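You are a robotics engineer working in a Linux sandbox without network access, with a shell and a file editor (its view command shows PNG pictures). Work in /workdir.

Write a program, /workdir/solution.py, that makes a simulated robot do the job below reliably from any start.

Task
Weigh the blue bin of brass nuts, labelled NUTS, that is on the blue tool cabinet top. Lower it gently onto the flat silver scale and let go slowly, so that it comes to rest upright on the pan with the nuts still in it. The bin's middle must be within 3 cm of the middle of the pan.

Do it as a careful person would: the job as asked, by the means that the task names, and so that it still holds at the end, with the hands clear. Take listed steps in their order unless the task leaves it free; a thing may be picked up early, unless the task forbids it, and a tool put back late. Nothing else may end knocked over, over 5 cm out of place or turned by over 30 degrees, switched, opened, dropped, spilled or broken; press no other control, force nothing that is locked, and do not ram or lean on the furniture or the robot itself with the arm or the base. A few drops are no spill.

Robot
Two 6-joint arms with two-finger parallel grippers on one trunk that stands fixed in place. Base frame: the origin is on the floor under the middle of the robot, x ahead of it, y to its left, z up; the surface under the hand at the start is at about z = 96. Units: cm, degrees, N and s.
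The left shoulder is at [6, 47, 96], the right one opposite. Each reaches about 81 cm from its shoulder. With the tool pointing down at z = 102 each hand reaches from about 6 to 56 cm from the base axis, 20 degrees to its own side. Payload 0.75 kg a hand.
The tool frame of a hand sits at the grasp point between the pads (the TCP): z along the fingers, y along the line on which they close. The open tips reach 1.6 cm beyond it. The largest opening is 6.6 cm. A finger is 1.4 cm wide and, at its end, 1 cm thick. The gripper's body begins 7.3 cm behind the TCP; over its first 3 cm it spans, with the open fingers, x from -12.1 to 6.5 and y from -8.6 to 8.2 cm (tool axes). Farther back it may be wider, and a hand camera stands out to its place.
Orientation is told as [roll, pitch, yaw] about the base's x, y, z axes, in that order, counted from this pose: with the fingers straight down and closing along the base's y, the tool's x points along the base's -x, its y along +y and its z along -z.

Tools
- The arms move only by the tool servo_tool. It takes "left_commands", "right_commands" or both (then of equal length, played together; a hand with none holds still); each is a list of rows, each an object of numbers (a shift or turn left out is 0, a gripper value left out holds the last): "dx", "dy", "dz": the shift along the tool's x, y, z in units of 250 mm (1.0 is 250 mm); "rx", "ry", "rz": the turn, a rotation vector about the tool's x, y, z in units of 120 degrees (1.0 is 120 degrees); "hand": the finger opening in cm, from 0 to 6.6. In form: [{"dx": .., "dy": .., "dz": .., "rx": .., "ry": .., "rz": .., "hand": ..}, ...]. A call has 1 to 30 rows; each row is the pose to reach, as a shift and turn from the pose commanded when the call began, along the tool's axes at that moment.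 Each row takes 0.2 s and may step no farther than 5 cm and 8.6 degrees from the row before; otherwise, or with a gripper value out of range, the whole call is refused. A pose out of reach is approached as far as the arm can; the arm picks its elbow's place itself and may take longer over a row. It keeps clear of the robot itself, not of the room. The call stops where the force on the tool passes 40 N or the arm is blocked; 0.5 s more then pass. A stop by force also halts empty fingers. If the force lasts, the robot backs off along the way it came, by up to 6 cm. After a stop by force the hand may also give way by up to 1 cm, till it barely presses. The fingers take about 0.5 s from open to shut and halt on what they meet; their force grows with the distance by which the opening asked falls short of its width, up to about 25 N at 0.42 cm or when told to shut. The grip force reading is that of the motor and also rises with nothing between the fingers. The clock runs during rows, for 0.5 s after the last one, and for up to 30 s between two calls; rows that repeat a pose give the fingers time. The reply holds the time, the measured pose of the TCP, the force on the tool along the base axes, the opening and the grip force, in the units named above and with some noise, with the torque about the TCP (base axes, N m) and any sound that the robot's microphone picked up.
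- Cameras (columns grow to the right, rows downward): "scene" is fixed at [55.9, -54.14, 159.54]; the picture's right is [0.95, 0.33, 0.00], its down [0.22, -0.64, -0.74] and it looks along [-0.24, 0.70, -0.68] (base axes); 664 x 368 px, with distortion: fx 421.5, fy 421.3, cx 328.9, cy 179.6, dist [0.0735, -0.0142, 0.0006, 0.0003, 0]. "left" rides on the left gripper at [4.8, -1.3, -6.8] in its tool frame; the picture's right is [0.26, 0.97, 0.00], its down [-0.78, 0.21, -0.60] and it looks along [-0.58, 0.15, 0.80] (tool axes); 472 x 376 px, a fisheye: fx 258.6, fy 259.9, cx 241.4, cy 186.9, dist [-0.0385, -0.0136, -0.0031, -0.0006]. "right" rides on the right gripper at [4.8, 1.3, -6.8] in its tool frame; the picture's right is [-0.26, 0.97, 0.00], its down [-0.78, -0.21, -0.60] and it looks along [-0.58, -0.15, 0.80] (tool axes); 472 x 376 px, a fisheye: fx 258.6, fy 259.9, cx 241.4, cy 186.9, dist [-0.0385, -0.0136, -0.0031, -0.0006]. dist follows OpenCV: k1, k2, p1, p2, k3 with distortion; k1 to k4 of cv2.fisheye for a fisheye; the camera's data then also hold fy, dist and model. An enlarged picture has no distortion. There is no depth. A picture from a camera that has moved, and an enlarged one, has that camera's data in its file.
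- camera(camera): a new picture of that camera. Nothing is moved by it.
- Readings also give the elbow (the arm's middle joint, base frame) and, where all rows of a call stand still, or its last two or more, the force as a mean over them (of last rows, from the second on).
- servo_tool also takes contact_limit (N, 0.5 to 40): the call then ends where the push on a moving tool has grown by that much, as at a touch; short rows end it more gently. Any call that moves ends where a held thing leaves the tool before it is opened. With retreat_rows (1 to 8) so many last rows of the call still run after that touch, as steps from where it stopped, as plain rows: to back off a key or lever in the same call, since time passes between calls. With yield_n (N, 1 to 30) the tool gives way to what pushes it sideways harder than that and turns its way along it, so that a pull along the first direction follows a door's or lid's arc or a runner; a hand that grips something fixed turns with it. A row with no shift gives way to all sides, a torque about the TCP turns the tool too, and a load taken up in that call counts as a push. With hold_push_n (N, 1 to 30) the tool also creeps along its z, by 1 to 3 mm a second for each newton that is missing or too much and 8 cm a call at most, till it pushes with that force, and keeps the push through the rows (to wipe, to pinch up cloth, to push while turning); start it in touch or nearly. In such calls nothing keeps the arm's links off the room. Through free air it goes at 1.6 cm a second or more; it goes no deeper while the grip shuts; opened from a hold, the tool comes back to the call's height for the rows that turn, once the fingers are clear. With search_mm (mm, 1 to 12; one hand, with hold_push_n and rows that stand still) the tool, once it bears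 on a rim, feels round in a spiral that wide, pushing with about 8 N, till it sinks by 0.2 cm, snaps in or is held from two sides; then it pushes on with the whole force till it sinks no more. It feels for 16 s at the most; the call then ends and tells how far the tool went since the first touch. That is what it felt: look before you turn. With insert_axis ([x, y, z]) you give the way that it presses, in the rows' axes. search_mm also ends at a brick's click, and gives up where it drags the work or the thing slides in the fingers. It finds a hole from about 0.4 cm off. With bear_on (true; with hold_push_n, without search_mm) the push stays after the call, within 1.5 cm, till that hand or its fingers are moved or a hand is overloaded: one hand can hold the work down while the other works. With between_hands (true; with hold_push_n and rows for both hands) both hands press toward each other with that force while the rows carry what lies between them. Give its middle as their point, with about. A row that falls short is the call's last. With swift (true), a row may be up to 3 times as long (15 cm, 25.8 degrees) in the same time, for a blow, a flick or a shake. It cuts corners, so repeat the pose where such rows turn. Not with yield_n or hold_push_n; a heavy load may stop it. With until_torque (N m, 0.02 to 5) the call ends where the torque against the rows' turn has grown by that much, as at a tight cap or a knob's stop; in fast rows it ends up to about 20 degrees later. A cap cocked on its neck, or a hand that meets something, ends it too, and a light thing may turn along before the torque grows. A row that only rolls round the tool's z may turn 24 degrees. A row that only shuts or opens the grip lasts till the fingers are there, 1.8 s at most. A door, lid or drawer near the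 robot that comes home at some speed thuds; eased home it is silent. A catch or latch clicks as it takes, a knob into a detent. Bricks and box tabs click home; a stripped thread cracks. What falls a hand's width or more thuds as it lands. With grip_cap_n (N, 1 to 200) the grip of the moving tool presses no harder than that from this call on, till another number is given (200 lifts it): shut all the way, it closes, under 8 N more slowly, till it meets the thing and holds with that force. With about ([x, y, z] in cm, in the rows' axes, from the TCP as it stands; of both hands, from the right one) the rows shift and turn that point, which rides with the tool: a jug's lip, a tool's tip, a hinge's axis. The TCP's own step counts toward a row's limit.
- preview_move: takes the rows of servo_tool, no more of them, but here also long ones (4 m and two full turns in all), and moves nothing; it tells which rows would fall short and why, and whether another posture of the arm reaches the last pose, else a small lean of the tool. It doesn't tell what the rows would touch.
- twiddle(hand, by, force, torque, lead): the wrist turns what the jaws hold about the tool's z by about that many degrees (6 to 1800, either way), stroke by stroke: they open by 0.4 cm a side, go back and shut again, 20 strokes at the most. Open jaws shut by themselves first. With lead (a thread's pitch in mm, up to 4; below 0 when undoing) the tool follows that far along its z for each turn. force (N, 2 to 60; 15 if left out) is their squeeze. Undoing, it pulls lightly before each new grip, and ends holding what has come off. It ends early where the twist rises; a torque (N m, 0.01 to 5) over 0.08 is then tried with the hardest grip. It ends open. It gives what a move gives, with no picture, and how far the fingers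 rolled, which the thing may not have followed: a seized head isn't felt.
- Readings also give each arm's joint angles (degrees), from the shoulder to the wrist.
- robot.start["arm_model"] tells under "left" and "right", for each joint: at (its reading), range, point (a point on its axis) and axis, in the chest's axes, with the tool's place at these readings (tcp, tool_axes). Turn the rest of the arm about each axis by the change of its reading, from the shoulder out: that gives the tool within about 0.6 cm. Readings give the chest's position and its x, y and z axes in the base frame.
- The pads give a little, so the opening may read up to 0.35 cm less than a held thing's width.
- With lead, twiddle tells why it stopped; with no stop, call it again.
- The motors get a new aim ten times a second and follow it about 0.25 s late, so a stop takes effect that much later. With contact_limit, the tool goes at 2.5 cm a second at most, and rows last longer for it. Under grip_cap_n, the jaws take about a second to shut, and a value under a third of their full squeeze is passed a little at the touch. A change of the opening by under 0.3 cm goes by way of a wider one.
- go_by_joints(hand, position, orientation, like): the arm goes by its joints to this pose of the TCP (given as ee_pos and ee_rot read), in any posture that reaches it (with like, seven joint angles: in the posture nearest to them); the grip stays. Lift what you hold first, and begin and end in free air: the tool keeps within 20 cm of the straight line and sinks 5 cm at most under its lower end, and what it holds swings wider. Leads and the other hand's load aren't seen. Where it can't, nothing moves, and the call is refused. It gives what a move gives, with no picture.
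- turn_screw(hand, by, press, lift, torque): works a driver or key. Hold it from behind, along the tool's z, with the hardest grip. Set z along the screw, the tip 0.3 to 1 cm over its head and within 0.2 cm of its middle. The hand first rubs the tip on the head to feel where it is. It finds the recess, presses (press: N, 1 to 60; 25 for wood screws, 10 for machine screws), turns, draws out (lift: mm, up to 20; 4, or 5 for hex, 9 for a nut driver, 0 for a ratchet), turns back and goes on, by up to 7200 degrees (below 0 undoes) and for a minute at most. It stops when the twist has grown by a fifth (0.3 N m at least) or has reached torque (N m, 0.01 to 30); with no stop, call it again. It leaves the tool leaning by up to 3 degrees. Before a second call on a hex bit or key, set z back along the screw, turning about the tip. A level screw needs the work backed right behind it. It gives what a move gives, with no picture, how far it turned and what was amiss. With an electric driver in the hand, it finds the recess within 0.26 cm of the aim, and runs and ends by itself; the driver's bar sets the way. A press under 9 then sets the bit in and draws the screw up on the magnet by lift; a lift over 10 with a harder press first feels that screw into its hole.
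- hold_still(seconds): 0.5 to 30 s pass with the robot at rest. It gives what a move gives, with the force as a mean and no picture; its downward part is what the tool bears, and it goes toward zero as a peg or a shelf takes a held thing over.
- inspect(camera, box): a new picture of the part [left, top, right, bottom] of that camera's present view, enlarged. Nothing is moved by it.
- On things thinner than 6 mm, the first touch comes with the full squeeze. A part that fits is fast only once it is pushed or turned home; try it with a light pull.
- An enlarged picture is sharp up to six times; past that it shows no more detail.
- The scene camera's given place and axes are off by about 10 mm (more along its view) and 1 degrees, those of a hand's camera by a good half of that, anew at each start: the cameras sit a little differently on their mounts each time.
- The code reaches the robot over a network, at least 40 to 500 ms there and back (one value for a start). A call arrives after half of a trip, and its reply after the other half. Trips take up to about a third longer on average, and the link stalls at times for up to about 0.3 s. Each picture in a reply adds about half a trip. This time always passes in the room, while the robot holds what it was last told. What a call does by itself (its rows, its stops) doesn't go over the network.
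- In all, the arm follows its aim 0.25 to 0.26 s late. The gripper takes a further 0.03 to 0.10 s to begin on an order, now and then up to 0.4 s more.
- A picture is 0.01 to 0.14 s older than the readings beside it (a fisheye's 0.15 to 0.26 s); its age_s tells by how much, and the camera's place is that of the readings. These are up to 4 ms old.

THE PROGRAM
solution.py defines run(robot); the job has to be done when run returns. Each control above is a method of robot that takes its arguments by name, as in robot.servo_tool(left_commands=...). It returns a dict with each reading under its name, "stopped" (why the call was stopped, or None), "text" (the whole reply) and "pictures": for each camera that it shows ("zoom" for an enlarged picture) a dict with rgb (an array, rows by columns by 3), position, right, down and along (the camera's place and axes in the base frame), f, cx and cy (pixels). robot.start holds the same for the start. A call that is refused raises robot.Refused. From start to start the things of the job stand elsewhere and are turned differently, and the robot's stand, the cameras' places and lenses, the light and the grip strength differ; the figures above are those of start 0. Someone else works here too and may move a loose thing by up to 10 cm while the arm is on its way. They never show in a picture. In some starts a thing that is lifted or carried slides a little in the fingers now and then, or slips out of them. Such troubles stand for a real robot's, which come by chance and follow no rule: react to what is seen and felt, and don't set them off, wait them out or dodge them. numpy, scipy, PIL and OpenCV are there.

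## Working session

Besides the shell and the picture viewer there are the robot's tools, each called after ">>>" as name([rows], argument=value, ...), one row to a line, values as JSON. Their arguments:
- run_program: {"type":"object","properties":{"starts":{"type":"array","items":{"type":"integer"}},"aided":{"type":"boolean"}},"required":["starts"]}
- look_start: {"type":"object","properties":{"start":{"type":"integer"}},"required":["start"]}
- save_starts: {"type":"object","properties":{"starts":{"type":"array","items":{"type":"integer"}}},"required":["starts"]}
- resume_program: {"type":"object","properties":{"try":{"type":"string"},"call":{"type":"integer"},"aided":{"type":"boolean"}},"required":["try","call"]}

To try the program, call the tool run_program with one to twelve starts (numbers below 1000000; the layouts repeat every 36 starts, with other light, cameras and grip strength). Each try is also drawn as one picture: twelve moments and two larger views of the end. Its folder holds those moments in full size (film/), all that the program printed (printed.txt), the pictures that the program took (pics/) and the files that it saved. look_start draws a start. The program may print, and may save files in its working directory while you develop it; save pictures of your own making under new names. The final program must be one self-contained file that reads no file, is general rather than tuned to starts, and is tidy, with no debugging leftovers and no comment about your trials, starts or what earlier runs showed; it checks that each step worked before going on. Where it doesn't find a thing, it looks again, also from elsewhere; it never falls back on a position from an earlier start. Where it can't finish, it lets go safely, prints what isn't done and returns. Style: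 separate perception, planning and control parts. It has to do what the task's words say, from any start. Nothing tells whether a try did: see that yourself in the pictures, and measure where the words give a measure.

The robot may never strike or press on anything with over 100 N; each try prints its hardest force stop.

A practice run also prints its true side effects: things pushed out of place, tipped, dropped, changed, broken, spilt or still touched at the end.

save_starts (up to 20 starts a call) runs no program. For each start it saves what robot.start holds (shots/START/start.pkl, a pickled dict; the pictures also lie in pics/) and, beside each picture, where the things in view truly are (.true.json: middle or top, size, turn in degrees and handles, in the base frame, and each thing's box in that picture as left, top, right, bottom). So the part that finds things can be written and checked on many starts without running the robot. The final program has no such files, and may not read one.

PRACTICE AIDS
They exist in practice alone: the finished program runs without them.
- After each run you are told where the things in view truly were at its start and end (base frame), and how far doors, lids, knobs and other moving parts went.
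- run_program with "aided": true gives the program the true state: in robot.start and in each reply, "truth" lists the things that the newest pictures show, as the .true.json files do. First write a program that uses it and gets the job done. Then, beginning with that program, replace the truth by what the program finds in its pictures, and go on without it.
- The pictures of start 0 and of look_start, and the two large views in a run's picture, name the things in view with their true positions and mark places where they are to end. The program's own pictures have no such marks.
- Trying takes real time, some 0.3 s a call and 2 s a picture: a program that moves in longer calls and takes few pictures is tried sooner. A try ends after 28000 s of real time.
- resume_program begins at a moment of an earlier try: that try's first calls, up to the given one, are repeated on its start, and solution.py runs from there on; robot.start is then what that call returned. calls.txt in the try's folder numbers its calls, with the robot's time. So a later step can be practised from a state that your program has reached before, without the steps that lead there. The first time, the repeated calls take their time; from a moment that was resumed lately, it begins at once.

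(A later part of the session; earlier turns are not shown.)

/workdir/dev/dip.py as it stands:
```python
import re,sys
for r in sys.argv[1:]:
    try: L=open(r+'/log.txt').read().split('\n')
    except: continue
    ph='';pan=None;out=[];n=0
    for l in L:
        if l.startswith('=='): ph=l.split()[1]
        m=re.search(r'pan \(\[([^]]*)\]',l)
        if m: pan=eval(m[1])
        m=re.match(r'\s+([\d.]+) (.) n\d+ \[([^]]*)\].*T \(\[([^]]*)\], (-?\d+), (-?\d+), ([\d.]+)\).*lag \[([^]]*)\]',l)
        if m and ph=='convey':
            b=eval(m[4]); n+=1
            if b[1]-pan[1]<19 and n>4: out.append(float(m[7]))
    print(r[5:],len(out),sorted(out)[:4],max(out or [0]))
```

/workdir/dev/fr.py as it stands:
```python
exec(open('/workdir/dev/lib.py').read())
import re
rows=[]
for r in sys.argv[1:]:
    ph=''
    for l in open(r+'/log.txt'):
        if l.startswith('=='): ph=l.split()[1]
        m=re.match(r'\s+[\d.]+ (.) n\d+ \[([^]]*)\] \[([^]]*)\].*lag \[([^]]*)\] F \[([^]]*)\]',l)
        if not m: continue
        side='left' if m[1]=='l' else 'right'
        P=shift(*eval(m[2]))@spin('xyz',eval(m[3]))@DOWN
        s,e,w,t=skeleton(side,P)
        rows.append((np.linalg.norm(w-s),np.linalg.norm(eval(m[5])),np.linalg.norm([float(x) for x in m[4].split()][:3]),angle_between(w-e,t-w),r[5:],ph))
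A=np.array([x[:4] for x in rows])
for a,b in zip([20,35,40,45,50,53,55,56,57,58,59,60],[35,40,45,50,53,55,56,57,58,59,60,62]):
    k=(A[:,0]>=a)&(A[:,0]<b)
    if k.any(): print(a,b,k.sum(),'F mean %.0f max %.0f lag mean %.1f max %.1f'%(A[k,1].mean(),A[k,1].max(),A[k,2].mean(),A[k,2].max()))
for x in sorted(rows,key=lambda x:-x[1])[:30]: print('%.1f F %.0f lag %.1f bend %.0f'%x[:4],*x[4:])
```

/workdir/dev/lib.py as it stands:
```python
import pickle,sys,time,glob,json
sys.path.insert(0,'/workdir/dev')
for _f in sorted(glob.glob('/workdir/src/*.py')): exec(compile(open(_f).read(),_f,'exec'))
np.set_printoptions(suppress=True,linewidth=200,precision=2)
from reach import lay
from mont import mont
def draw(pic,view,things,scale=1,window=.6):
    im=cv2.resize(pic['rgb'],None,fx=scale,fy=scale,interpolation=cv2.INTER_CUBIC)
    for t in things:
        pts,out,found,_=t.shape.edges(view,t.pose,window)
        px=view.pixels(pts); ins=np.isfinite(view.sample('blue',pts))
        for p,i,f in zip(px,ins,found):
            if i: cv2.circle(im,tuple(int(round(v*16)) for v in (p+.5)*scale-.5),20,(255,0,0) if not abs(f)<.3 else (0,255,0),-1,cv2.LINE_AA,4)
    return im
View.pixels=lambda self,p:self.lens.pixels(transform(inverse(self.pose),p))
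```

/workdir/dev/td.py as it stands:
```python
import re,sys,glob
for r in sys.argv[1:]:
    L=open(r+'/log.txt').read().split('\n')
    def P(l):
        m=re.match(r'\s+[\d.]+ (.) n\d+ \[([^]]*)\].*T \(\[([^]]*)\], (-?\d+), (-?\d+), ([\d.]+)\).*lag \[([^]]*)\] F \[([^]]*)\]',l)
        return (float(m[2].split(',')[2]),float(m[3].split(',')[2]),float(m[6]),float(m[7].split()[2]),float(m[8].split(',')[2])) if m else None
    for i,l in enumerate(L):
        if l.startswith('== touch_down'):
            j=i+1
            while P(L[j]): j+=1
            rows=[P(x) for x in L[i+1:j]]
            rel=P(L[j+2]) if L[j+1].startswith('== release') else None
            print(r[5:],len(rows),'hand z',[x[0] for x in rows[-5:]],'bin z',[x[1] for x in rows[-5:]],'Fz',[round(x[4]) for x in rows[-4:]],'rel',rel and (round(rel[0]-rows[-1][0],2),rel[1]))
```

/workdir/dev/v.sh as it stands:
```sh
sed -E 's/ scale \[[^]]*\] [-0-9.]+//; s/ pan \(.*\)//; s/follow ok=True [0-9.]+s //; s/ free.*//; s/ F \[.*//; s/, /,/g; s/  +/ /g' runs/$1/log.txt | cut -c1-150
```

>>> run_program(starts=[72,73,74,79,81,86,90,100,85,83], aided=true)

```text
start 72: the program ran to its end; ended at 203 s after 135 calls; force stops 0; side effects: none; picture: runs/015_start72/film.png
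truly, at the start (base frame, cm): blue parts bin middle [39.0, 18.5, 100.4], turned -90.0 degrees; kitchen scale pan top [41.8, -14.4, 97.8], turned -90.0 degrees; brass thumb nut middle [31.4, 16.2, 97.2], turned -80.0 degrees; kitchen scale tare button middle [31.4, -19.9, 97.9], slid to -0.0 (shut 0.0, open 0.2); brass thumb nut middle [35.0, 19.4, 97.2], turned -85.0 degrees; kitchen scale middle [40.0, -14.4, 96.9], turned -90.0 degrees; brass thumb nut middle [39.1, 21.2, 97.2], turned -96.0 degrees; rubber stamp middle [50.0, -27.4, 99.9], turned -80.0 degrees; top blue tool cabinet drawer middle [38.1, -7.0, 84.1], slid to 0.0 (shut 0.0, open 37.5); paint brush middle [39.0, 36.0, 90.8], turned -10.0 degrees; seal offcut middle [60.4, -11.4, 96.7], turned -90.0 degrees; scrap tin middle [62.0, -11.4, 99.0], turned -90.0 degrees; marker pen middle [60.0, 18.6, 96.9], turned -78.0 degrees; seal offcut middle [62.0, -11.4, 96.7], turned -84.0 degrees; seal offcut middle [63.6, -11.4, 96.7], turned -78.0 degrees; ink pad middle [62.0, -26.4, 96.8], turned -90.0 degrees
truly, at the end (base frame, cm): blue parts bin middle [42.3, -12.6, 102.2], turned -104.0 degrees; kitchen scale pan top [41.8, -14.4, 97.8], turned -90.0 degrees; lid middle [62.0, 40.0, 116.0], turned -90.0 degrees; distilled water jug middle [62.0, 40.0, 103.4], turned -90.0 degrees; brass thumb nut middle [34.4, -12.9, 99.0], turned -95.0 degrees; kitchen scale tare button middle [31.4, -19.9, 97.9], slid to -0.0 (shut 0.0, open 0.2); paint brush middle [39.0, 36.0, 90.8], turned -10.0 degrees; brass thumb nut middle [38.4, -10.7, 99.0], turned -99.0 degrees; measuring jug middle [38.0, 54.0, 97.2], turned -70.0 degrees; marker pen middle [60.0, 18.6, 96.9], turned -78.0 degrees; brass thumb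 nut middle [42.8, -9.7, 99.0], turned -110.0 degrees; kitchen scale middle [40.0, -14.4, 96.9], turned -90.0 degrees; lid middle [64.0, 57.5, 100.6], turned -90.0 degrees; parts wash tub middle [64.0, 57.5, 95.4], turned -90.0 degrees
truly, parts that move: kitchen scale tare button slides from 0 (shut) to 2 (open) mm: -0 at the start, -0 to -0 on the way, -0 at the end; top blue tool cabinet drawer slides from 0 (shut) to 375 (open) mm: 0 at the start, 0 to 0 on the way, 0 at the end; second blue tool cabinet drawer slides from 0 (shut) to 375 (open) mm: 0 at the start, 0 to 0 on the way, 0 at the end
case slide 19
Setback: the left arm was stopped (stopped in row 4 (left hand): the held thing left the tool; the commanded pose is now the measured one).
The bin stands on the pan with its nuts, and the hands are clear.

start 73: the program ran to its end; ended at 261 s after 162 calls; force stops 0; side effects: none; picture: runs/015_start73/film.png
truly, at the start (base frame, cm): blue parts bin middle [39.5, 29.8, 100.4], turned -90.0 degrees; kitchen scale pan top [41.8, -5.6, 97.8], turned -90.0 degrees; brass thumb nut middle [31.9, 27.5, 97.2], turned -80.0 degrees; brass thumb nut middle [35.5, 30.7, 97.2], turned -85.0 degrees; brass thumb nut middle [39.6, 32.5, 97.2], turned -96.0 degrees; paint brush middle [39.0, 51.0, 90.8], turned -10.0 degrees; top blue tool cabinet drawer middle [38.1, 8.0, 84.1], slid to 0.0 (shut 0.0, open 37.5); rubber stamp middle [50.0, -18.6, 99.9], turned -80.0 degrees; kitchen scale middle [40.0, -5.6, 96.9], turned -90.0 degrees; kitchen scale tare button middle [31.4, -11.1, 97.9], slid to -0.0 (shut 0.0, open 0.2); lid middle [62.0, 55.0, 116.0], turned -90.0 degrees; distilled water jug middle [62.0, 55.0, 103.4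], turned -90.0 degrees
truly, at the end (base frame, cm): blue parts bin middle [42.3, -4.4, 102.2], turned -105.0 degrees; kitchen scale pan top [41.8, -5.6, 97.8], turned -90.0 degrees; kitchen scale tare button middle [31.4, -11.1, 97.9], slid to -0.0 (shut 0.0, open 0.2); brass thumb nut middle [34.3, -4.6, 99.0], turned -95.0 degrees; brass thumb nut middle [38.6, -2.5, 99.0], turned -100.0 degrees; rubber stamp middle [50.0, -18.6, 99.9], turned -80.0 degrees
truly, parts that move: top blue tool cabinet drawer slides from 0 (shut) to 375 (open) mm: 0 at the start, 0 to 0 on the way, 0 at the end; kitchen scale tare button slides from 0 (shut) to 2 (open) mm: -0 at the start, -0 to -0 on the way, -0 at the end; second blue tool cabinet drawer slides from 0 (shut) to 375 (open) mm: 0 at the start, 0 to 0 on the way, 0 at the end
case move (2, -9, 35)
The bin stands on the pan with its nuts, and the hands are clear.

start 74: the program ran to its end; ended at 214 s after 132 calls; force stops 0; side effects: none; picture: runs/015_start74/film.png
truly, at the start (base frame, cm): blue parts bin middle [40.2, 14.4, 100.4], turned -90.0 degrees; kitchen scale pan top [41.8, -17.4, 97.8], turned -90.0 degrees; brass thumb nut middle [32.6, 12.1, 97.2], turned -80.0 degrees; kitchen scale tare button middle [31.4, -22.9, 97.9], slid to -0.0 (shut 0.0, open 0.2); brass thumb nut middle [36.2, 15.3, 97.2], turned -85.0 degrees; kitchen scale middle [40.0, -17.4, 96.9], turned -90.0 degrees; brass thumb nut middle [40.3, 17.1, 97.2], turned -96.0 degrees; rubber stamp middle [50.0, -30.4, 99.9], turned -80.0 degrees; top blue tool cabinet drawer middle [38.1, -2.0, 84.1], slid to 0.0 (shut 0.0, open 37.5); marker pen middle [60.0, 15.6, 96.9], turned -78.0 degrees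; seal offcut middle [60.4, -14.4, 96.7], turned -90.0 degrees; scrap tin middle [62.0, -14.4, 99.0], turned -90.0 degrees; paint brush middle [39.0, 41.0, 90.8], turned -10.0 degrees; seal offcut middle [62.0, -14.4, 96.7], turned -84.0 degrees; seal offcut middle [63.6, -14.4, 96.7], turned -78.0 degrees; ink pad middle [62.0, -29.4, 96.8], turned -90.0 degrees
truly, at the end (base frame, cm): blue parts bin middle [42.2, -16.2, 102.2], turned -104.0 degrees; kitchen scale pan top [41.8, -17.4, 97.8], turned -90.0 degrees; lid middle [62.0, 45.0, 116.0], turned -90.0 degrees; marker pen middle [60.0, 15.6, 96.9], turned -78.0 degrees; distilled water jug middle [62.0, 45.0, 103.4], turned -90.0 degrees; paint brush middle [39.0, 41.0, 90.8], turned -10.0 degrees; kitchen scale tare button middle [31.4, -22.9, 97.9], slid to -0.0 (shut 0.0, open 0.2); brass thumb nut middle [35.2, -8.9, 99.0], turned -96.0 degrees; brass thumb nut middle [39.1, -9.9, 99.0], turned -100.0 degrees; brass thumb nut middle [43.2, -12.5, 99.0], turned -108.0 degrees; kitchen scale middle [40.0, -17.4, 96.9], turned -90.0 degrees
truly, parts that move: kitchen scale tare button slides from 0 (shut) to 2 (open) mm: -0 at the start, -0 to -0 on the way, -0 at the end; top blue tool cabinet drawer slides from 0 (shut) to 375 (open) mm: 0 at the start, 0 to 0 on the way, 0 at the end; second blue tool cabinet drawer slides from 0 (shut) to 375 (open) mm: 0 at the start, 0 to 0 on the way, 0 at the end
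case slide 9
Setback: the bin has slid too far in the fingers.
The bin stands on the pan with its nuts, and the hands are clear.

start 79: the program ran to its end; ended at 253 s after 150 calls; force stops 0; side effects: none; picture: runs/015_start79/film.png
truly, at the start (base frame, cm): blue parts bin middle [44.6, 13.2, 100.4], turned -90.0 degrees; kitchen scale pan top [41.8, -21.4, 97.8], turned -90.0 degrees; kitchen scale tare button middle [31.4, -26.9, 97.9], slid to -0.0 (shut 0.0, open 0.2); measuring jug middle [38.0, 49.0, 97.2], turned -70.0 degrees; kitchen scale middle [40.0, -21.4, 96.9], turned -90.0 degrees; brass thumb nut middle [37.0, 10.9, 97.2], turned -80.0 degrees; top blue tool cabinet drawer middle [38.1, -12.0, 84.1], slid to 0.0 (shut 0.0, open 37.5); blue polishing cloth middle [50.3, 70.3, 90.1]; brass thumb nut middle [40.6, 14.1, 97.2], turned -85.0 degrees; rubber stamp middle [50.0, -34.4, 99.9], turned -80.0 degrees; brass thumb nut middle [44.7, 15.9, 97.2], turned -96.0 degrees; lid middle [64.0, 52.5, 100.6], turned -90.0 degrees; scrap tin middle [62.0, -18.4, 99.0], turned -90.0 degrees; paint brush middle [39.0, 31.0, 90.8], turned -10.0 degrees; desk lamp middle [52.1, 90.0, 112.8], turned -90.0 degrees; parts wash tub middle [64.0, 52.5, 95.4], turned -90.0 degrees
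truly, at the end (base frame, cm): blue parts bin middle [42.3, -19.5, 102.2], turned -105.0 degrees; kitchen scale pan top [41.8, -21.4, 97.8], turned -90.0 degrees; lid middle [62.0, 35.0, 116.0], turned -90.0 degrees; distilled water jug middle [62.0, 35.0, 103.4], turned -90.0 degrees; measuring jug middle [38.0, 49.0, 97.2], turned -70.0 degrees; paint brush middle [39.0, 31.0, 90.8], turned -10.0 degrees; lid middle [64.0, 52.5, 100.6], turned -90.0 degrees; marker pen middle [60.0, 11.6, 96.9], turned -78.0 degrees; parts wash tub middle [64.0, 52.5, 95.4], turned -90.0 degrees; kitchen scale tare button middle [31.4, -26.9, 97.9], slid to -0.0 (shut 0.0, open 0.2); brass thumb nut middle [34.5, -19.8, 99.0], turned -95.0 degrees; brass thumb nut middle [38.7, -17.7, 99.0], turned -99.0 degrees
truly, parts that move: kitchen scale tare button slides from 0 (shut) to 2 (open) mm: -0 at the start, -0 to -0 on the way, -0 at the end; top blue tool cabinet drawer slides from 0 (shut) to 375 (open) mm: 0 at the start, 0 to 0 on the way, 0 at the end; desk lamp switch slides from 0 (shut) to 2 (open) mm: -0 at the start, -0 to -0 on the way, -0 at the end; second blue tool cabinet drawer slides from 0 (shut) to 375 (open) mm: 0 at the start, 0 to 0 on the way, 0 at the end
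case relay 0
The bin stands on the pan with its nuts, and the hands are clear.

start 81: the program ran to its end; ended at 273 s after 168 calls; force stops 0; side effects: none; picture: runs/015_start81/film.png
truly, at the start (base frame, cm): blue parts bin middle [43.6, 4.9, 100.4], turned -90.0 degrees; kitchen scale pan top [41.8, -31.1, 97.8], turned -90.0 degrees; kitchen scale tare button middle [31.4, -36.6, 97.9], slid to -0.0 (shut 0.0, open 0.2); measuring jug middle [38.0, 44.0, 97.2], turned -70.0 degrees; kitchen scale middle [40.0, -31.1, 96.9], turned -90.0 degrees; rubber stamp middle [50.0, -44.1, 99.9], turned -80.0 degrees; paint brush middle [39.0, 26.0, 90.8], turned -10.0 degrees; top blue tool cabinet drawer middle [38.1, -17.0, 84.1], slid to 0.0 (shut 0.0, open 37.5); scrap tin middle [62.0, -28.1, 99.0], turned -90.0 degrees; brass thumb nut middle [36.0, 2.6, 97.2], turned -80.0 degrees; lid middle [64.0, 47.5, 100.6], turned -90.0 degrees; blue polishing cloth middle [50.3, 65.3, 90.1]; ink pad middle [62.0, -43.1, 96.8], turned -90.0 degrees; distilled water jug middle [62.0, 30.0, 103.4], turned -90.0 degrees; parts wash tub middle [64.0, 47.5, 95.4], turned -90.0 degrees; brass thumb nut middle [39.6, 5.8, 97.2], turned -85.0 degrees
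truly, at the end (base frame, cm): blue parts bin middle [42.6, -29.7, 102.2], turned -105.0 degrees; kitchen scale pan top [41.8, -31.1, 97.8], turned -90.0 degrees; brass thumb nut middle [34.6, -29.8, 99.0], turned -96.0 degrees; kitchen scale tare button middle [31.4, -36.6, 97.9], slid to -0.0 (shut 0.0, open 0.2); brass thumb nut middle [38.9, -27.7, 99.0], turned -100.0 degrees; measuring jug middle [38.0, 44.0, 97.2], turned -70.0 degrees; paint brush middle [39.0, 26.0, 90.8], turned -10.0 degrees; kitchen scale middle [40.0, -31.1, 96.9], turned -90.0 degrees
truly, parts that move: kitchen scale tare button slides from 0 (shut) to 2 (open) mm: -0 at the start, -0 to -0 on the way, -0 at the end; top blue tool cabinet drawer slides from 0 (shut) to 375 (open) mm: 0 at the start, 0 to 0 on the way, 0 at the end; second blue tool cabinet drawer slides from 0 (shut) to 375 (open) mm: 0 at the start, 0 to 0 on the way, 0 at the end
case move (0, -5, -25)
The bin stands on the pan with its nuts, and the hands are clear.

start 86: the program ran to its end; ended at 208 s after 151 calls; force stops 0; side effects: none; picture: runs/015_start86/film.png
truly, at the start (base frame, cm): blue parts bin middle [42.7, 38.8, 100.4], turned -90.0 degrees; kitchen scale pan top [41.8, 3.0, 97.8], turned -90.0 degrees; brass thumb nut middle [38.7, 39.7, 97.2], turned -85.0 degrees; brass thumb nut middle [35.1, 36.5, 97.2], turned -80.0 degrees; brass thumb nut middle [42.8, 41.5, 97.2], turned -96.0 degrees; marker pen middle [60.0, 36.0, 96.9], turned -78.0 degrees; paint brush middle [39.0, 61.0, 90.8], turned -10.0 degrees; lid middle [62.0, 65.0, 116.0], turned -90.0 degrees; distilled water jug middle [62.0, 65.0, 103.4], turned -90.0 degrees; top blue tool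 cabinet drawer middle [38.1, 18.0, 84.1], slid to 0.0 (shut 0.0, open 37.5); measuring jug middle [38.0, 79.0, 97.2], turned -70.0 degrees; kitchen scale middle [40.0, 3.0, 96.9], turned -90.0 degrees
truly, at the end (base frame, cm): blue parts bin middle [42.1, 4.1, 102.2], turned -105.0 degrees; kitchen scale pan top [41.8, 3.0, 97.8], turned -90.0 degrees; kitchen scale tare button middle [31.4, -2.5, 97.9], slid to -0.0 (shut 0.0, open 0.2); brass thumb nut middle [33.6, 4.1, 99.0], turned -96.0 degrees; brass thumb nut middle [37.9, 6.2, 99.0], turned -100.0 degrees; kitchen scale middle [40.0, 3.0, 96.9], turned -90.0 degrees; brass thumb nut middle [42.3, 7.0, 99.0], turned -111.0 degrees
truly, parts that move: top blue tool cabinet drawer slides from 0 (shut) to 375 (open) mm: 0 at the start, 0 to 0 on the way, 0 at the end; kitchen scale tare button slides from 0 (shut) to 2 (open) mm: -0 at the start, -0 to -0 on the way, -0 at the end; second blue tool cabinet drawer slides from 0 (shut) to 375 (open) mm: 0 at the start, 0 to 0 on the way, 0 at the end
case move (0, -8, 20)
The bin stands on the pan with its nuts, and the hands are clear.

start 90: the program ran to its end; ended at 224 s after 150 calls; force stops 0; side effects: none; picture: runs/015_start90/film.png
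truly, at the start (base frame, cm): blue parts bin middle [48.7, 6.2, 100.4], turned -90.0 degrees; kitchen scale pan top [46.8, -24.2, 97.8], turned -90.0 degrees; kitchen scale tare button middle [36.4, -29.7, 97.9], slid to -0.0 (shut 0.0, open 0.2); measuring jug middle [43.0, 44.0, 97.2], turned -70.0 degrees; kitchen scale middle [45.0, -24.2, 96.9], turned -90.0 degrees; brass thumb nut middle [41.1, 3.9, 97.2], turned -80.0 degrees; top blue tool cabinet drawer middle [43.1, -17.0, 84.1], slid to 0.0 (shut 0.0, open 37.5); rubber stamp middle [55.0, -37.2, 99.9], turned -80.0 degrees; paint brush middle [44.0, 26.0, 90.8], turned -10.0 degrees; brass thumb nut middle [44.7, 7.1, 97.2], turned -85.0 degrees; blue polishing cloth middle [55.3, 65.3, 90.1]; lid middle [67.0, 30.0, 116.0], turned -90.0 degrees; brass thumb nut middle [48.8, 8.9, 97.2], turned -96.0 degrees; lid middle [69.0, 47.5, 100.6], turned -90.0 degrees; scrap tin middle [67.0, -21.2, 99.0], turned -90.0 degrees; distilled water jug middle [67.0, 30.0, 103.4], turned -90.0 degrees
truly, at the end (base frame, cm): blue parts bin middle [47.7, -22.5, 102.2], turned -104.0 degrees; kitchen scale tare button middle [36.4, -29.7, 97.9], slid to -0.0 (shut 0.0, open 0.2); brass thumb nut middle [39.6, -22.8, 99.0], turned -95.0 degrees; brass thumb nut middle [43.9, -20.7, 99.0], turned -100.0 degrees; kitchen scale middle [45.0, -24.2, 96.9], turned -90.0 degrees; rubber stamp middle [55.0, -37.2, 99.9], turned -80.0 degrees; brass thumb nut middle [48.3, -20.2, 99.0], turned -112.0 degrees; ink pad middle [67.0, -36.2, 96.8], turned -90.0 degrees; scrap tin middle [67.0, -21.2, 99.0], turned -90.0 degrees; top blue tool cabinet drawer middle [43.1, -17.0, 84.1], slid to 0.0 (shut 0.0, open 37.5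)
truly, parts that move: kitchen scale tare button slides from 0 (shut) to 2 (open) mm: -0 at the start, -0 to -0 on the way, -0 at the end; top blue tool cabinet drawer slides from 0 (shut) to 375 (open) mm: 0 at the start, 0 to 0 on the way, 0 at the end; second blue tool cabinet drawer slides from 0 (shut) to 375 (open) mm: 0 at the start, 0 to 0 on the way, 0 at the end
case relay 0
The bin stands on the pan with its nuts, and the hands are clear.

start 100: the program ran to its end; ended at 228 s after 126 calls; force stops 0; side effects: none; picture: runs/015_start100/film.png
truly, at the start (base frame, cm): blue parts bin middle [48.3, 6.8, 100.4], turned -90.0 degrees; kitchen scale pan top [46.8, -23.7, 97.8], turned -90.0 degrees; kitchen scale tare button middle [36.4, -29.2, 97.9], slid to -0.0 (shut 0.0, open 0.2); kitchen scale middle [45.0, -23.7, 96.9], turned -90.0 degrees; measuring jug middle [43.0, 44.0, 97.2], turned -70.0 degrees; blue polishing cloth middle [55.3, 65.3, 90.1]; rubber stamp middle [55.0, -36.7, 99.9], turned -80.0 degrees; top blue tool cabinet drawer middle [43.1, -17.0, 84.1], slid to 0.0 (shut 0.0, open 37.5); brass thumb nut middle [44.3, 7.7, 97.2], turned -85.0 degrees; brass thumb nut middle [48.4, 9.5, 97.2], turned -96.0 degrees; desk lamp middle [57.1, 85.0, 112.8], turned -90.0 degrees; scrap tin middle [67.0, -20.7, 99.0], turned -90.0 degrees; lid middle [69.0, 47.5, 100.6], turned -90.0 degrees; ink pad middle [67.0, -35.7, 96.8], turned -90.0 degrees
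truly, at the end (base frame, cm): blue parts bin middle [47.3, -22.3, 102.2], turned -106.0 degrees; lid middle [67.0, 30.0, 116.0], turned -90.0 degrees; paint brush middle [44.0, 26.0, 90.8], turned -10.0 degrees; distilled water jug middle [67.0, 30.0, 103.4], turned -90.0 degrees; measuring jug middle [43.0, 44.0, 97.2], turned -70.0 degrees; marker pen middle [65.0, 9.3, 96.9], turned -78.0 degrees; kitchen scale tare button middle [36.4, -29.2, 97.9], slid to -0.0 (shut 0.0, open 0.2); brass thumb nut middle [43.5, -20.4, 99.0], turned -102.0 degrees; lid middle [69.0, 47.5, 100.6], turned -90.0 degrees; brass thumb nut middle [48.0, -19.8, 99.0], turned -112.0 degrees; kitchen scale middle [45.0, -23.7, 96.9], turned -90.0 degrees
truly, parts that move: kitchen scale tare button slides from 0 (shut) to 2 (open) mm: -0 at the start, -0 to -0 on the way, -0 at the end; top blue tool cabinet drawer slides from 0 (shut) to 375 (open) mm: 0 at the start, 0 to 0 on the way, 0 at the end; second blue tool cabinet drawer slides from 0 (shut) to 375 (open) mm: 0 at the start, 0 to 0 on the way, 0 at the end
case slide 22
Setback: the bin has slipped out.
The bin stands on the pan with its nuts, and the hands are clear.

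start 85: the program ran to its end; ended at 130 s after 95 calls; force stops 0; side effects: none; picture: runs/015_start85/film.png
truly, at the start (base frame, cm): blue parts bin middle [50.1, 19.8, 100.4], turned -90.0 degrees; kitchen scale pan top [51.8, -10.1, 97.8], turned -90.0 degrees; kitchen scale tare button middle [41.4, -15.6, 97.9], slid to -0.0 (shut 0.0, open 0.2); kitchen scale middle [50.0, -10.1, 96.9], turned -90.0 degrees; measuring jug middle [48.0, 59.0, 97.2], turned -70.0 degrees; top blue tool cabinet drawer middle [48.1, -2.0, 84.1], slid to 0.0 (shut 0.0, open 37.5); rubber stamp middle [60.0, -23.1, 99.9], turned -80.0 degrees; paint brush middle [49.0, 41.0, 90.8], turned -10.0 degrees
truly, at the end (base frame, cm): blue parts bin middle [52.2, -8.8, 102.2], turned -105.0 degrees; kitchen scale pan top [51.8, -10.1, 97.8], turned -90.0 degrees; kitchen scale tare button middle [41.4, -15.6, 97.9], slid to -0.0 (shut 0.0, open 0.2); brass thumb nut middle [44.3, -8.9, 99.0], turned -95.0 degrees; rubber stamp middle [60.0, -23.1, 99.9], turned -80.0 degrees; kitchen scale middle [50.0, -10.1, 96.9], turned -90.0 degrees; brass thumb nut middle [48.7, -6.9, 99.0], turned -101.0 degrees; brass thumb nut middle [53.1, -6.3, 99.0], turned -112.0 degrees; ink pad middle [72.0, -22.1, 96.8], turned -90.0 degrees
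truly, parts that move: kitchen scale tare button slides from 0 (shut) to 2 (open) mm: -0 at the start, -0 to -0 on the way, -0 at the end; top blue tool cabinet drawer slides from 0 (shut) to 375 (open) mm: 0 at the start, 0 to 0 on the way, 0 at the end; second blue tool cabinet drawer slides from 0 (shut) to 375 (open) mm: 0 at the start, 0 to 0 on the way, 0 at the end
case none 0
The bin stands on the pan with its nuts, and the hands are clear.

start 83: the program ran to its end; ended at 140 s after 98 calls; force stops 0; side effects: none; picture: runs/015_start83/film.png
truly, at the start (base frame, cm): blue parts bin middle [48.6, 25.9, 100.4], turned -90.0 degrees; kitchen scale pan top [46.8, -11.7, 97.8], turned -90.0 degrees; kitchen scale tare button middle [36.4, -17.2, 97.9], slid to -0.0 (shut 0.0, open 0.2); kitchen scale middle [45.0, -11.7, 96.9], turned -90.0 degrees; measuring jug middle [43.0, 64.0, 97.2], turned -70.0 degrees; rubber stamp middle [55.0, -24.7, 99.9], turned -80.0 degrees; top blue tool cabinet drawer middle [43.1, 3.0, 84.1], slid to 0.0 (shut 0.0, open 37.5); paint brush middle [44.0, 46.0, 90.8], turned -10.0 degrees; brass thumb nut middle [41.0, 23.6, 97.2], turned -80.0 degrees; scrap tin middle [67.0, -8.7, 99.0], turned -90.0 degrees; brass thumb nut middle [44.6, 26.8, 97.2], turned -85.0 degrees; blue polishing cloth middle [55.3, 85.3, 90.1]; ink pad middle [67.0, -23.7, 96.8], turned -90.0 degrees
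truly, at the end (base frame, cm): blue parts bin middle [47.2, -10.4, 102.2], turned -105.0 degrees; kitchen scale pan top [46.8, -11.7, 97.8], turned -90.0 degrees; rubber stamp middle [55.0, -24.7, 99.9], turned -80.0 degrees; kitchen scale tare button middle [36.4, -17.2, 97.9], slid to -0.0 (shut 0.0, open 0.2); brass thumb nut middle [39.3, -10.5, 99.0], turned -96.0 degrees; brass thumb nut middle [43.6, -8.4, 99.0], turned -100.0 degrees; kitchen scale middle [45.0, -11.7, 96.9], turned -90.0 degrees; brass thumb nut middle [48.0, -7.8, 99.0], turned -112.0 degrees; ink pad middle [67.0, -23.7, 96.8], turned -90.0 degrees
truly, parts that move: kitchen scale tare button slides from 0 (shut) to 2 (open) mm: -0 at the start, -0 to -0 on the way, -0 at the end; top blue tool cabinet drawer slides from 0 (shut) to 375 (open) mm: 0 at the start, 0 to 0 on the way, 0 at the end; second blue tool cabinet drawer slides from 0 (shut) to 375 (open) mm: 0 at the start, 0 to 0 on the way, 0 at the end
case none 0
The bin stands on the pan with its nuts, and the hands are clear.
```

```bash
cd /workdir; python3 dev/dip.py runs/015*; python3 dev/td.py runs/015*; for r in runs/015*; do [ -f $r/log.txt ] && { echo -n "$r "; grep '^#' $r/log.txt | grep ERR | sed -E 's/.*ERR \[([^]]*)\] ([-0-9.]+) ([-0-9.]+).*/\1 \2 \3/' | awk '{for(i=1;i<=5;i++){a=$i<0?-$i:$i; if(a>m[i])m[i]=a}} END{print m[1],m[2],m[3],m[4],m[5]}'; }; done; python3 dev/fr.py runs/015* | head -16; grep -c "ok=False" runs/01[345]*/log.txt | grep -v ":0"; sh dev/v.sh 015_start74 | sed -n '/\*\* slide/,+14p'; tail -qn1 runs/015*/log.txt
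```

```text
015_start100 13 [99.7, 99.7, 99.7, 99.8] 100.0
015_start72 17 [96.0, 96.9, 98.7, 99.0] 99.9
015_start73 10 [99.6, 99.6, 99.7, 99.8] 100.0
015_start74 17 [96.2, 96.4, 97.5, 97.5] 100.1
015_start79 12 [99.6, 99.8, 100.0, 100.1] 100.3
015_start81 13 [99.7, 99.7, 99.7, 99.7] 100.1
015_start83 12 [99.4, 99.5, 99.5, 99.6] 99.9
015_start85 13 [99.4, 99.4, 99.5, 99.6] 99.7
015_start86 11 [99.6, 99.7, 99.7, 99.7] 100.0
015_start90 13 [97.1, 98.6, 98.8, 99.4] 99.9
015_start100 13 hand z [104.54, 104.5, 104.48, 104.49, 104.51] bin z [102.2, 102.2, 102.2, 102.2, 102.2] Fz [10, 16, 21, -1] rel (0.03, 102.2)
015_start72 15 hand z [104.96, 104.82, 104.82, 104.81, 104.82] bin z [102.3, 102.2, 102.2, 102.2, 102.2] Fz [16, 10, 23, 8] rel (-1.4, 102.2)
015_start73 14 hand z [102.45, 102.29, 102.18, 102.18, 102.18] bin z [100.6, 100.5, 100.4, 100.4, 100.4] Fz [9, 15, 19, 7] rel (0.03, 100.4)
015_start73 10 hand z [103.97, 103.95, 103.95, 103.94, 103.98] bin z [102.2, 102.2, 102.2, 102.3, 102.2] Fz [14, 18, 19, -7] rel (0.01, 102.2)
015_start74 4 hand z [107.55, 107.5, 107.47, 107.51] bin z [102.2, 102.2, 102.2, 102.2] Fz [16, 16, 20, 5] rel None
015_start74 11 hand z [104.13, 104.01, 104.0, 104.0, 104.08] bin z [102.3, 102.2, 102.2, 102.2, 102.3] Fz [10, 13, 16, -9] rel (0.06, 102.2)
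015_start79 14 hand z [102.44, 102.44, 102.44, 102.44, 102.48] bin z [100.4, 100.4, 100.5, 100.5, 100.4] Fz [14, 16, 16, -5] rel (-0.33, 100.4)
015_start79 13 hand z [104.24, 103.97, 103.91, 103.93, 103.93] bin z [102.4, 102.2, 102.2, 102.2, 102.2] Fz [10, 12, 21, 6] rel (-0.62, 102.2)
015_start81 14 hand z [102.72, 102.69, 102.68, 102.68, 102.72] bin z [100.4, 100.4, 100.5, 100.5, 100.4] Fz [11, 17, 19, -9] rel (-0.11, 100.4)
015_start81 11 hand z [104.34, 104.22, 104.19, 104.18, 104.17] bin z [102.3, 102.2, 102.2, 102.2, 102.2] Fz [5, 15, 20, -2] rel (-0.39, 102.2)
015_start83 9 hand z [104.29, 104.25, 104.26, 104.27, 104.28] bin z [102.2, 102.2, 102.2, 102.3, 102.2] Fz [12, 14, 15, 1] rel (-0.1, 102.2)
015_start85 9 hand z [104.9, 104.93, 104.94, 104.96, 104.93] bin z [102.2, 102.3, 102.3, 102.3, 102.3] Fz [15, 15, 16, -7] rel (-0.03, 102.2)
015_start86 14 hand z [102.49, 102.3, 102.2, 102.19, 102.2] bin z [100.6, 100.5, 100.4, 100.4, 100.4] Fz [6, 17, 23, 7] rel (-0.55, 100.4)
015_start86 10 hand z [104.32, 104.24, 104.2, 104.19, 104.2] bin z [102.3, 102.2, 102.2, 102.2, 102.2] Fz [13, 18, 22, 3] rel (-0.53, 102.2)
015_start90 14 hand z [102.5, 102.5, 102.51, 102.5, 102.55] bin z [100.4, 100.4, 100.5, 100.5, 100.4] Fz [12, 12, 14, -5] rel (-0.13, 100.4)
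015_start90 13 hand z [105.62, 105.48, 105.41, 105.4, 105.41] bin z [102.3, 102.2, 102.2, 102.2, 102.2] Fz [10, 13, 23, 2] rel (-0.86, 102.2)
runs/015_start100 0.45 0.16 0.2 1.5 1
runs/015_start72 0.2 0.33 0.18 1.1 3.7
runs/015_start73 0.15 0.47 0.22 0.9 1
runs/015_start74 0.13 0.41 0.19 0.6 1.0
runs/015_start79 0.3 0.45 0.44 1.1 0.7
runs/015_start81 0.13 0.22 0.2 0.9 0.8
runs/015_start83 0.22 0.34 0.11 0.5 0.9
runs/015_start85 0.21 0.18 0.15 0.8 0.6
runs/015_start86 0.33 0.49 0.32 1 1.1
runs/015_start90 0.11 0.28 0.38 3.5 3.6
20 35 14 F mean 9 max 20 lag mean 0.6 max 1.2
35 40 96 F mean 10 max 23 lag mean 0.7 max 2.3
40 45 175 F mean 12 max 23 lag mean 0.8 max 2.3
45 50 164 F mean 15 max 24 lag mean 1.1 max 2.8
50 53 95 F mean 19 max 27 lag mean 1.3 max 2.8
53 55 111 F mean 18 max 30 lag mean 1.4 max 3.6
55 56 37 F mean 19 max 32 lag mean 0.7 max 3.2
56 57 36 F mean 22 max 36 lag mean 1.3 max 3.5
57 58 32 F mean 23 max 35 lag mean 0.9 max 3.5
58 59 24 F mean 27 max 36 lag mean 1.1 max 2.2
59 60 10 F mean 30 max 36 lag mean 0.9 max 1.4
60 62 1 F mean 31 max 31 lag mean 1.2 max 1.2
56.9 F 36 lag 3.5 bend 54 015_start74 convey
58.6 F 36 lag 2.0 bend 70 015_start85 convey
59.3 F 36 lag 1.4 bend 79 015_start83 withdraw
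57.9 F 35 lag 1.8 bend 69 015_start85 convey
** slide
 92.0 r n5 [31.1,-7.76,107.38] [-6.8,-47.3,84.5] w 0.24 32.9 T ([42.7,-8.9,102.3],-11,11,96.2) lag [ 0. -0.2 1. 1.1 -0.8 -0.2]
 93.6 r n4 [31.22,-9.02,107.57] [-6.2,-48.1,83.3] w 0.24 32.8 T ([42.8,-10.1,102.5],-11,10,96.4) lag [ 0. -0.5 0.5 0.2 -0.4 -0.7]
 95.1 r n4 [31.21,-10.42,107.55] [-5.9,-48.1,81.7] w 0.24 33.3 T ([42.8,-11.1,102.3],-12,2,97.5) lag [ 0.1 -0.4 -0.3 -0.7 0.2 -0.4]
 96.5 r n3 [31.21,-10.48,107.59] [-5.8,-48.3,81.5] w 0.24 33.2 T ([42.8,-11.2,102.3],-12,2,97.5) lag [ 0.2 -0.3 -1.1 -1.7 0.8 -0.1]
#14 bin [ 42.96 -11.95 98.01] [ -2.9 -0.4 -12. ] sup [0.87 0.7 ] [0.09 0.5 ] ERR [ 0.03 -0.1 0.1 ] -0.2 1.0
!! convey: the bin has slid too far in the fingers
== let_go
== touch_down
 99.4 r n5 [31.22,-10.49,107.55] [-6.0,-48.4,81.8] w 0.24 32.9 T ([42.8,-11.2,102.2],-12,2,97.5) lag [ 0.2 -0.3 -1.5 -1.8 1. -0.2]
 101.2 r n5 [31.21,-10.51,107.5] [-6.2,-48.8,82.0] w 0.24 32.6 T ([42.8,-11.3,102.2],-12,1,97.6) lag [ 0.2 -0.2 -1.8 -2.2 1.2 -0.3]
 102.9 r n5 [31.26,-10.46,107.47] [-6.6,-49.4,82.2] w 0.24 33.0 T ([42.9,-11.2,102.2],-13,1,97.6) lag [ 0.1 -0.3 -2.2 -2.7 1.5 -0.2]
 104.8 r n6 [31.27,-10.6,107.51] [-6.3,-49.0,81.8] w 0.24 32.5 T ([42.9,-11.4,102.2],-13,1,97.7) lag [ 0.1 -0.1 -1.6 -2.4 1.3 0. ]
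== release
 111.8 r n26 [31.27,-10.62,107.51] [-6.3,-48.9,81.9] w 6.61 0.1 T ([42.8,-11.4,102.2],-13,0,97.8) lag [ 0.1 -0.1 -1.6 -2.3 1.3 -0.1]
real 487s
real 489s
real 595s
real 508s
real 568s
real 615s
real 363s
real 334s
real 524s
real 537s
```

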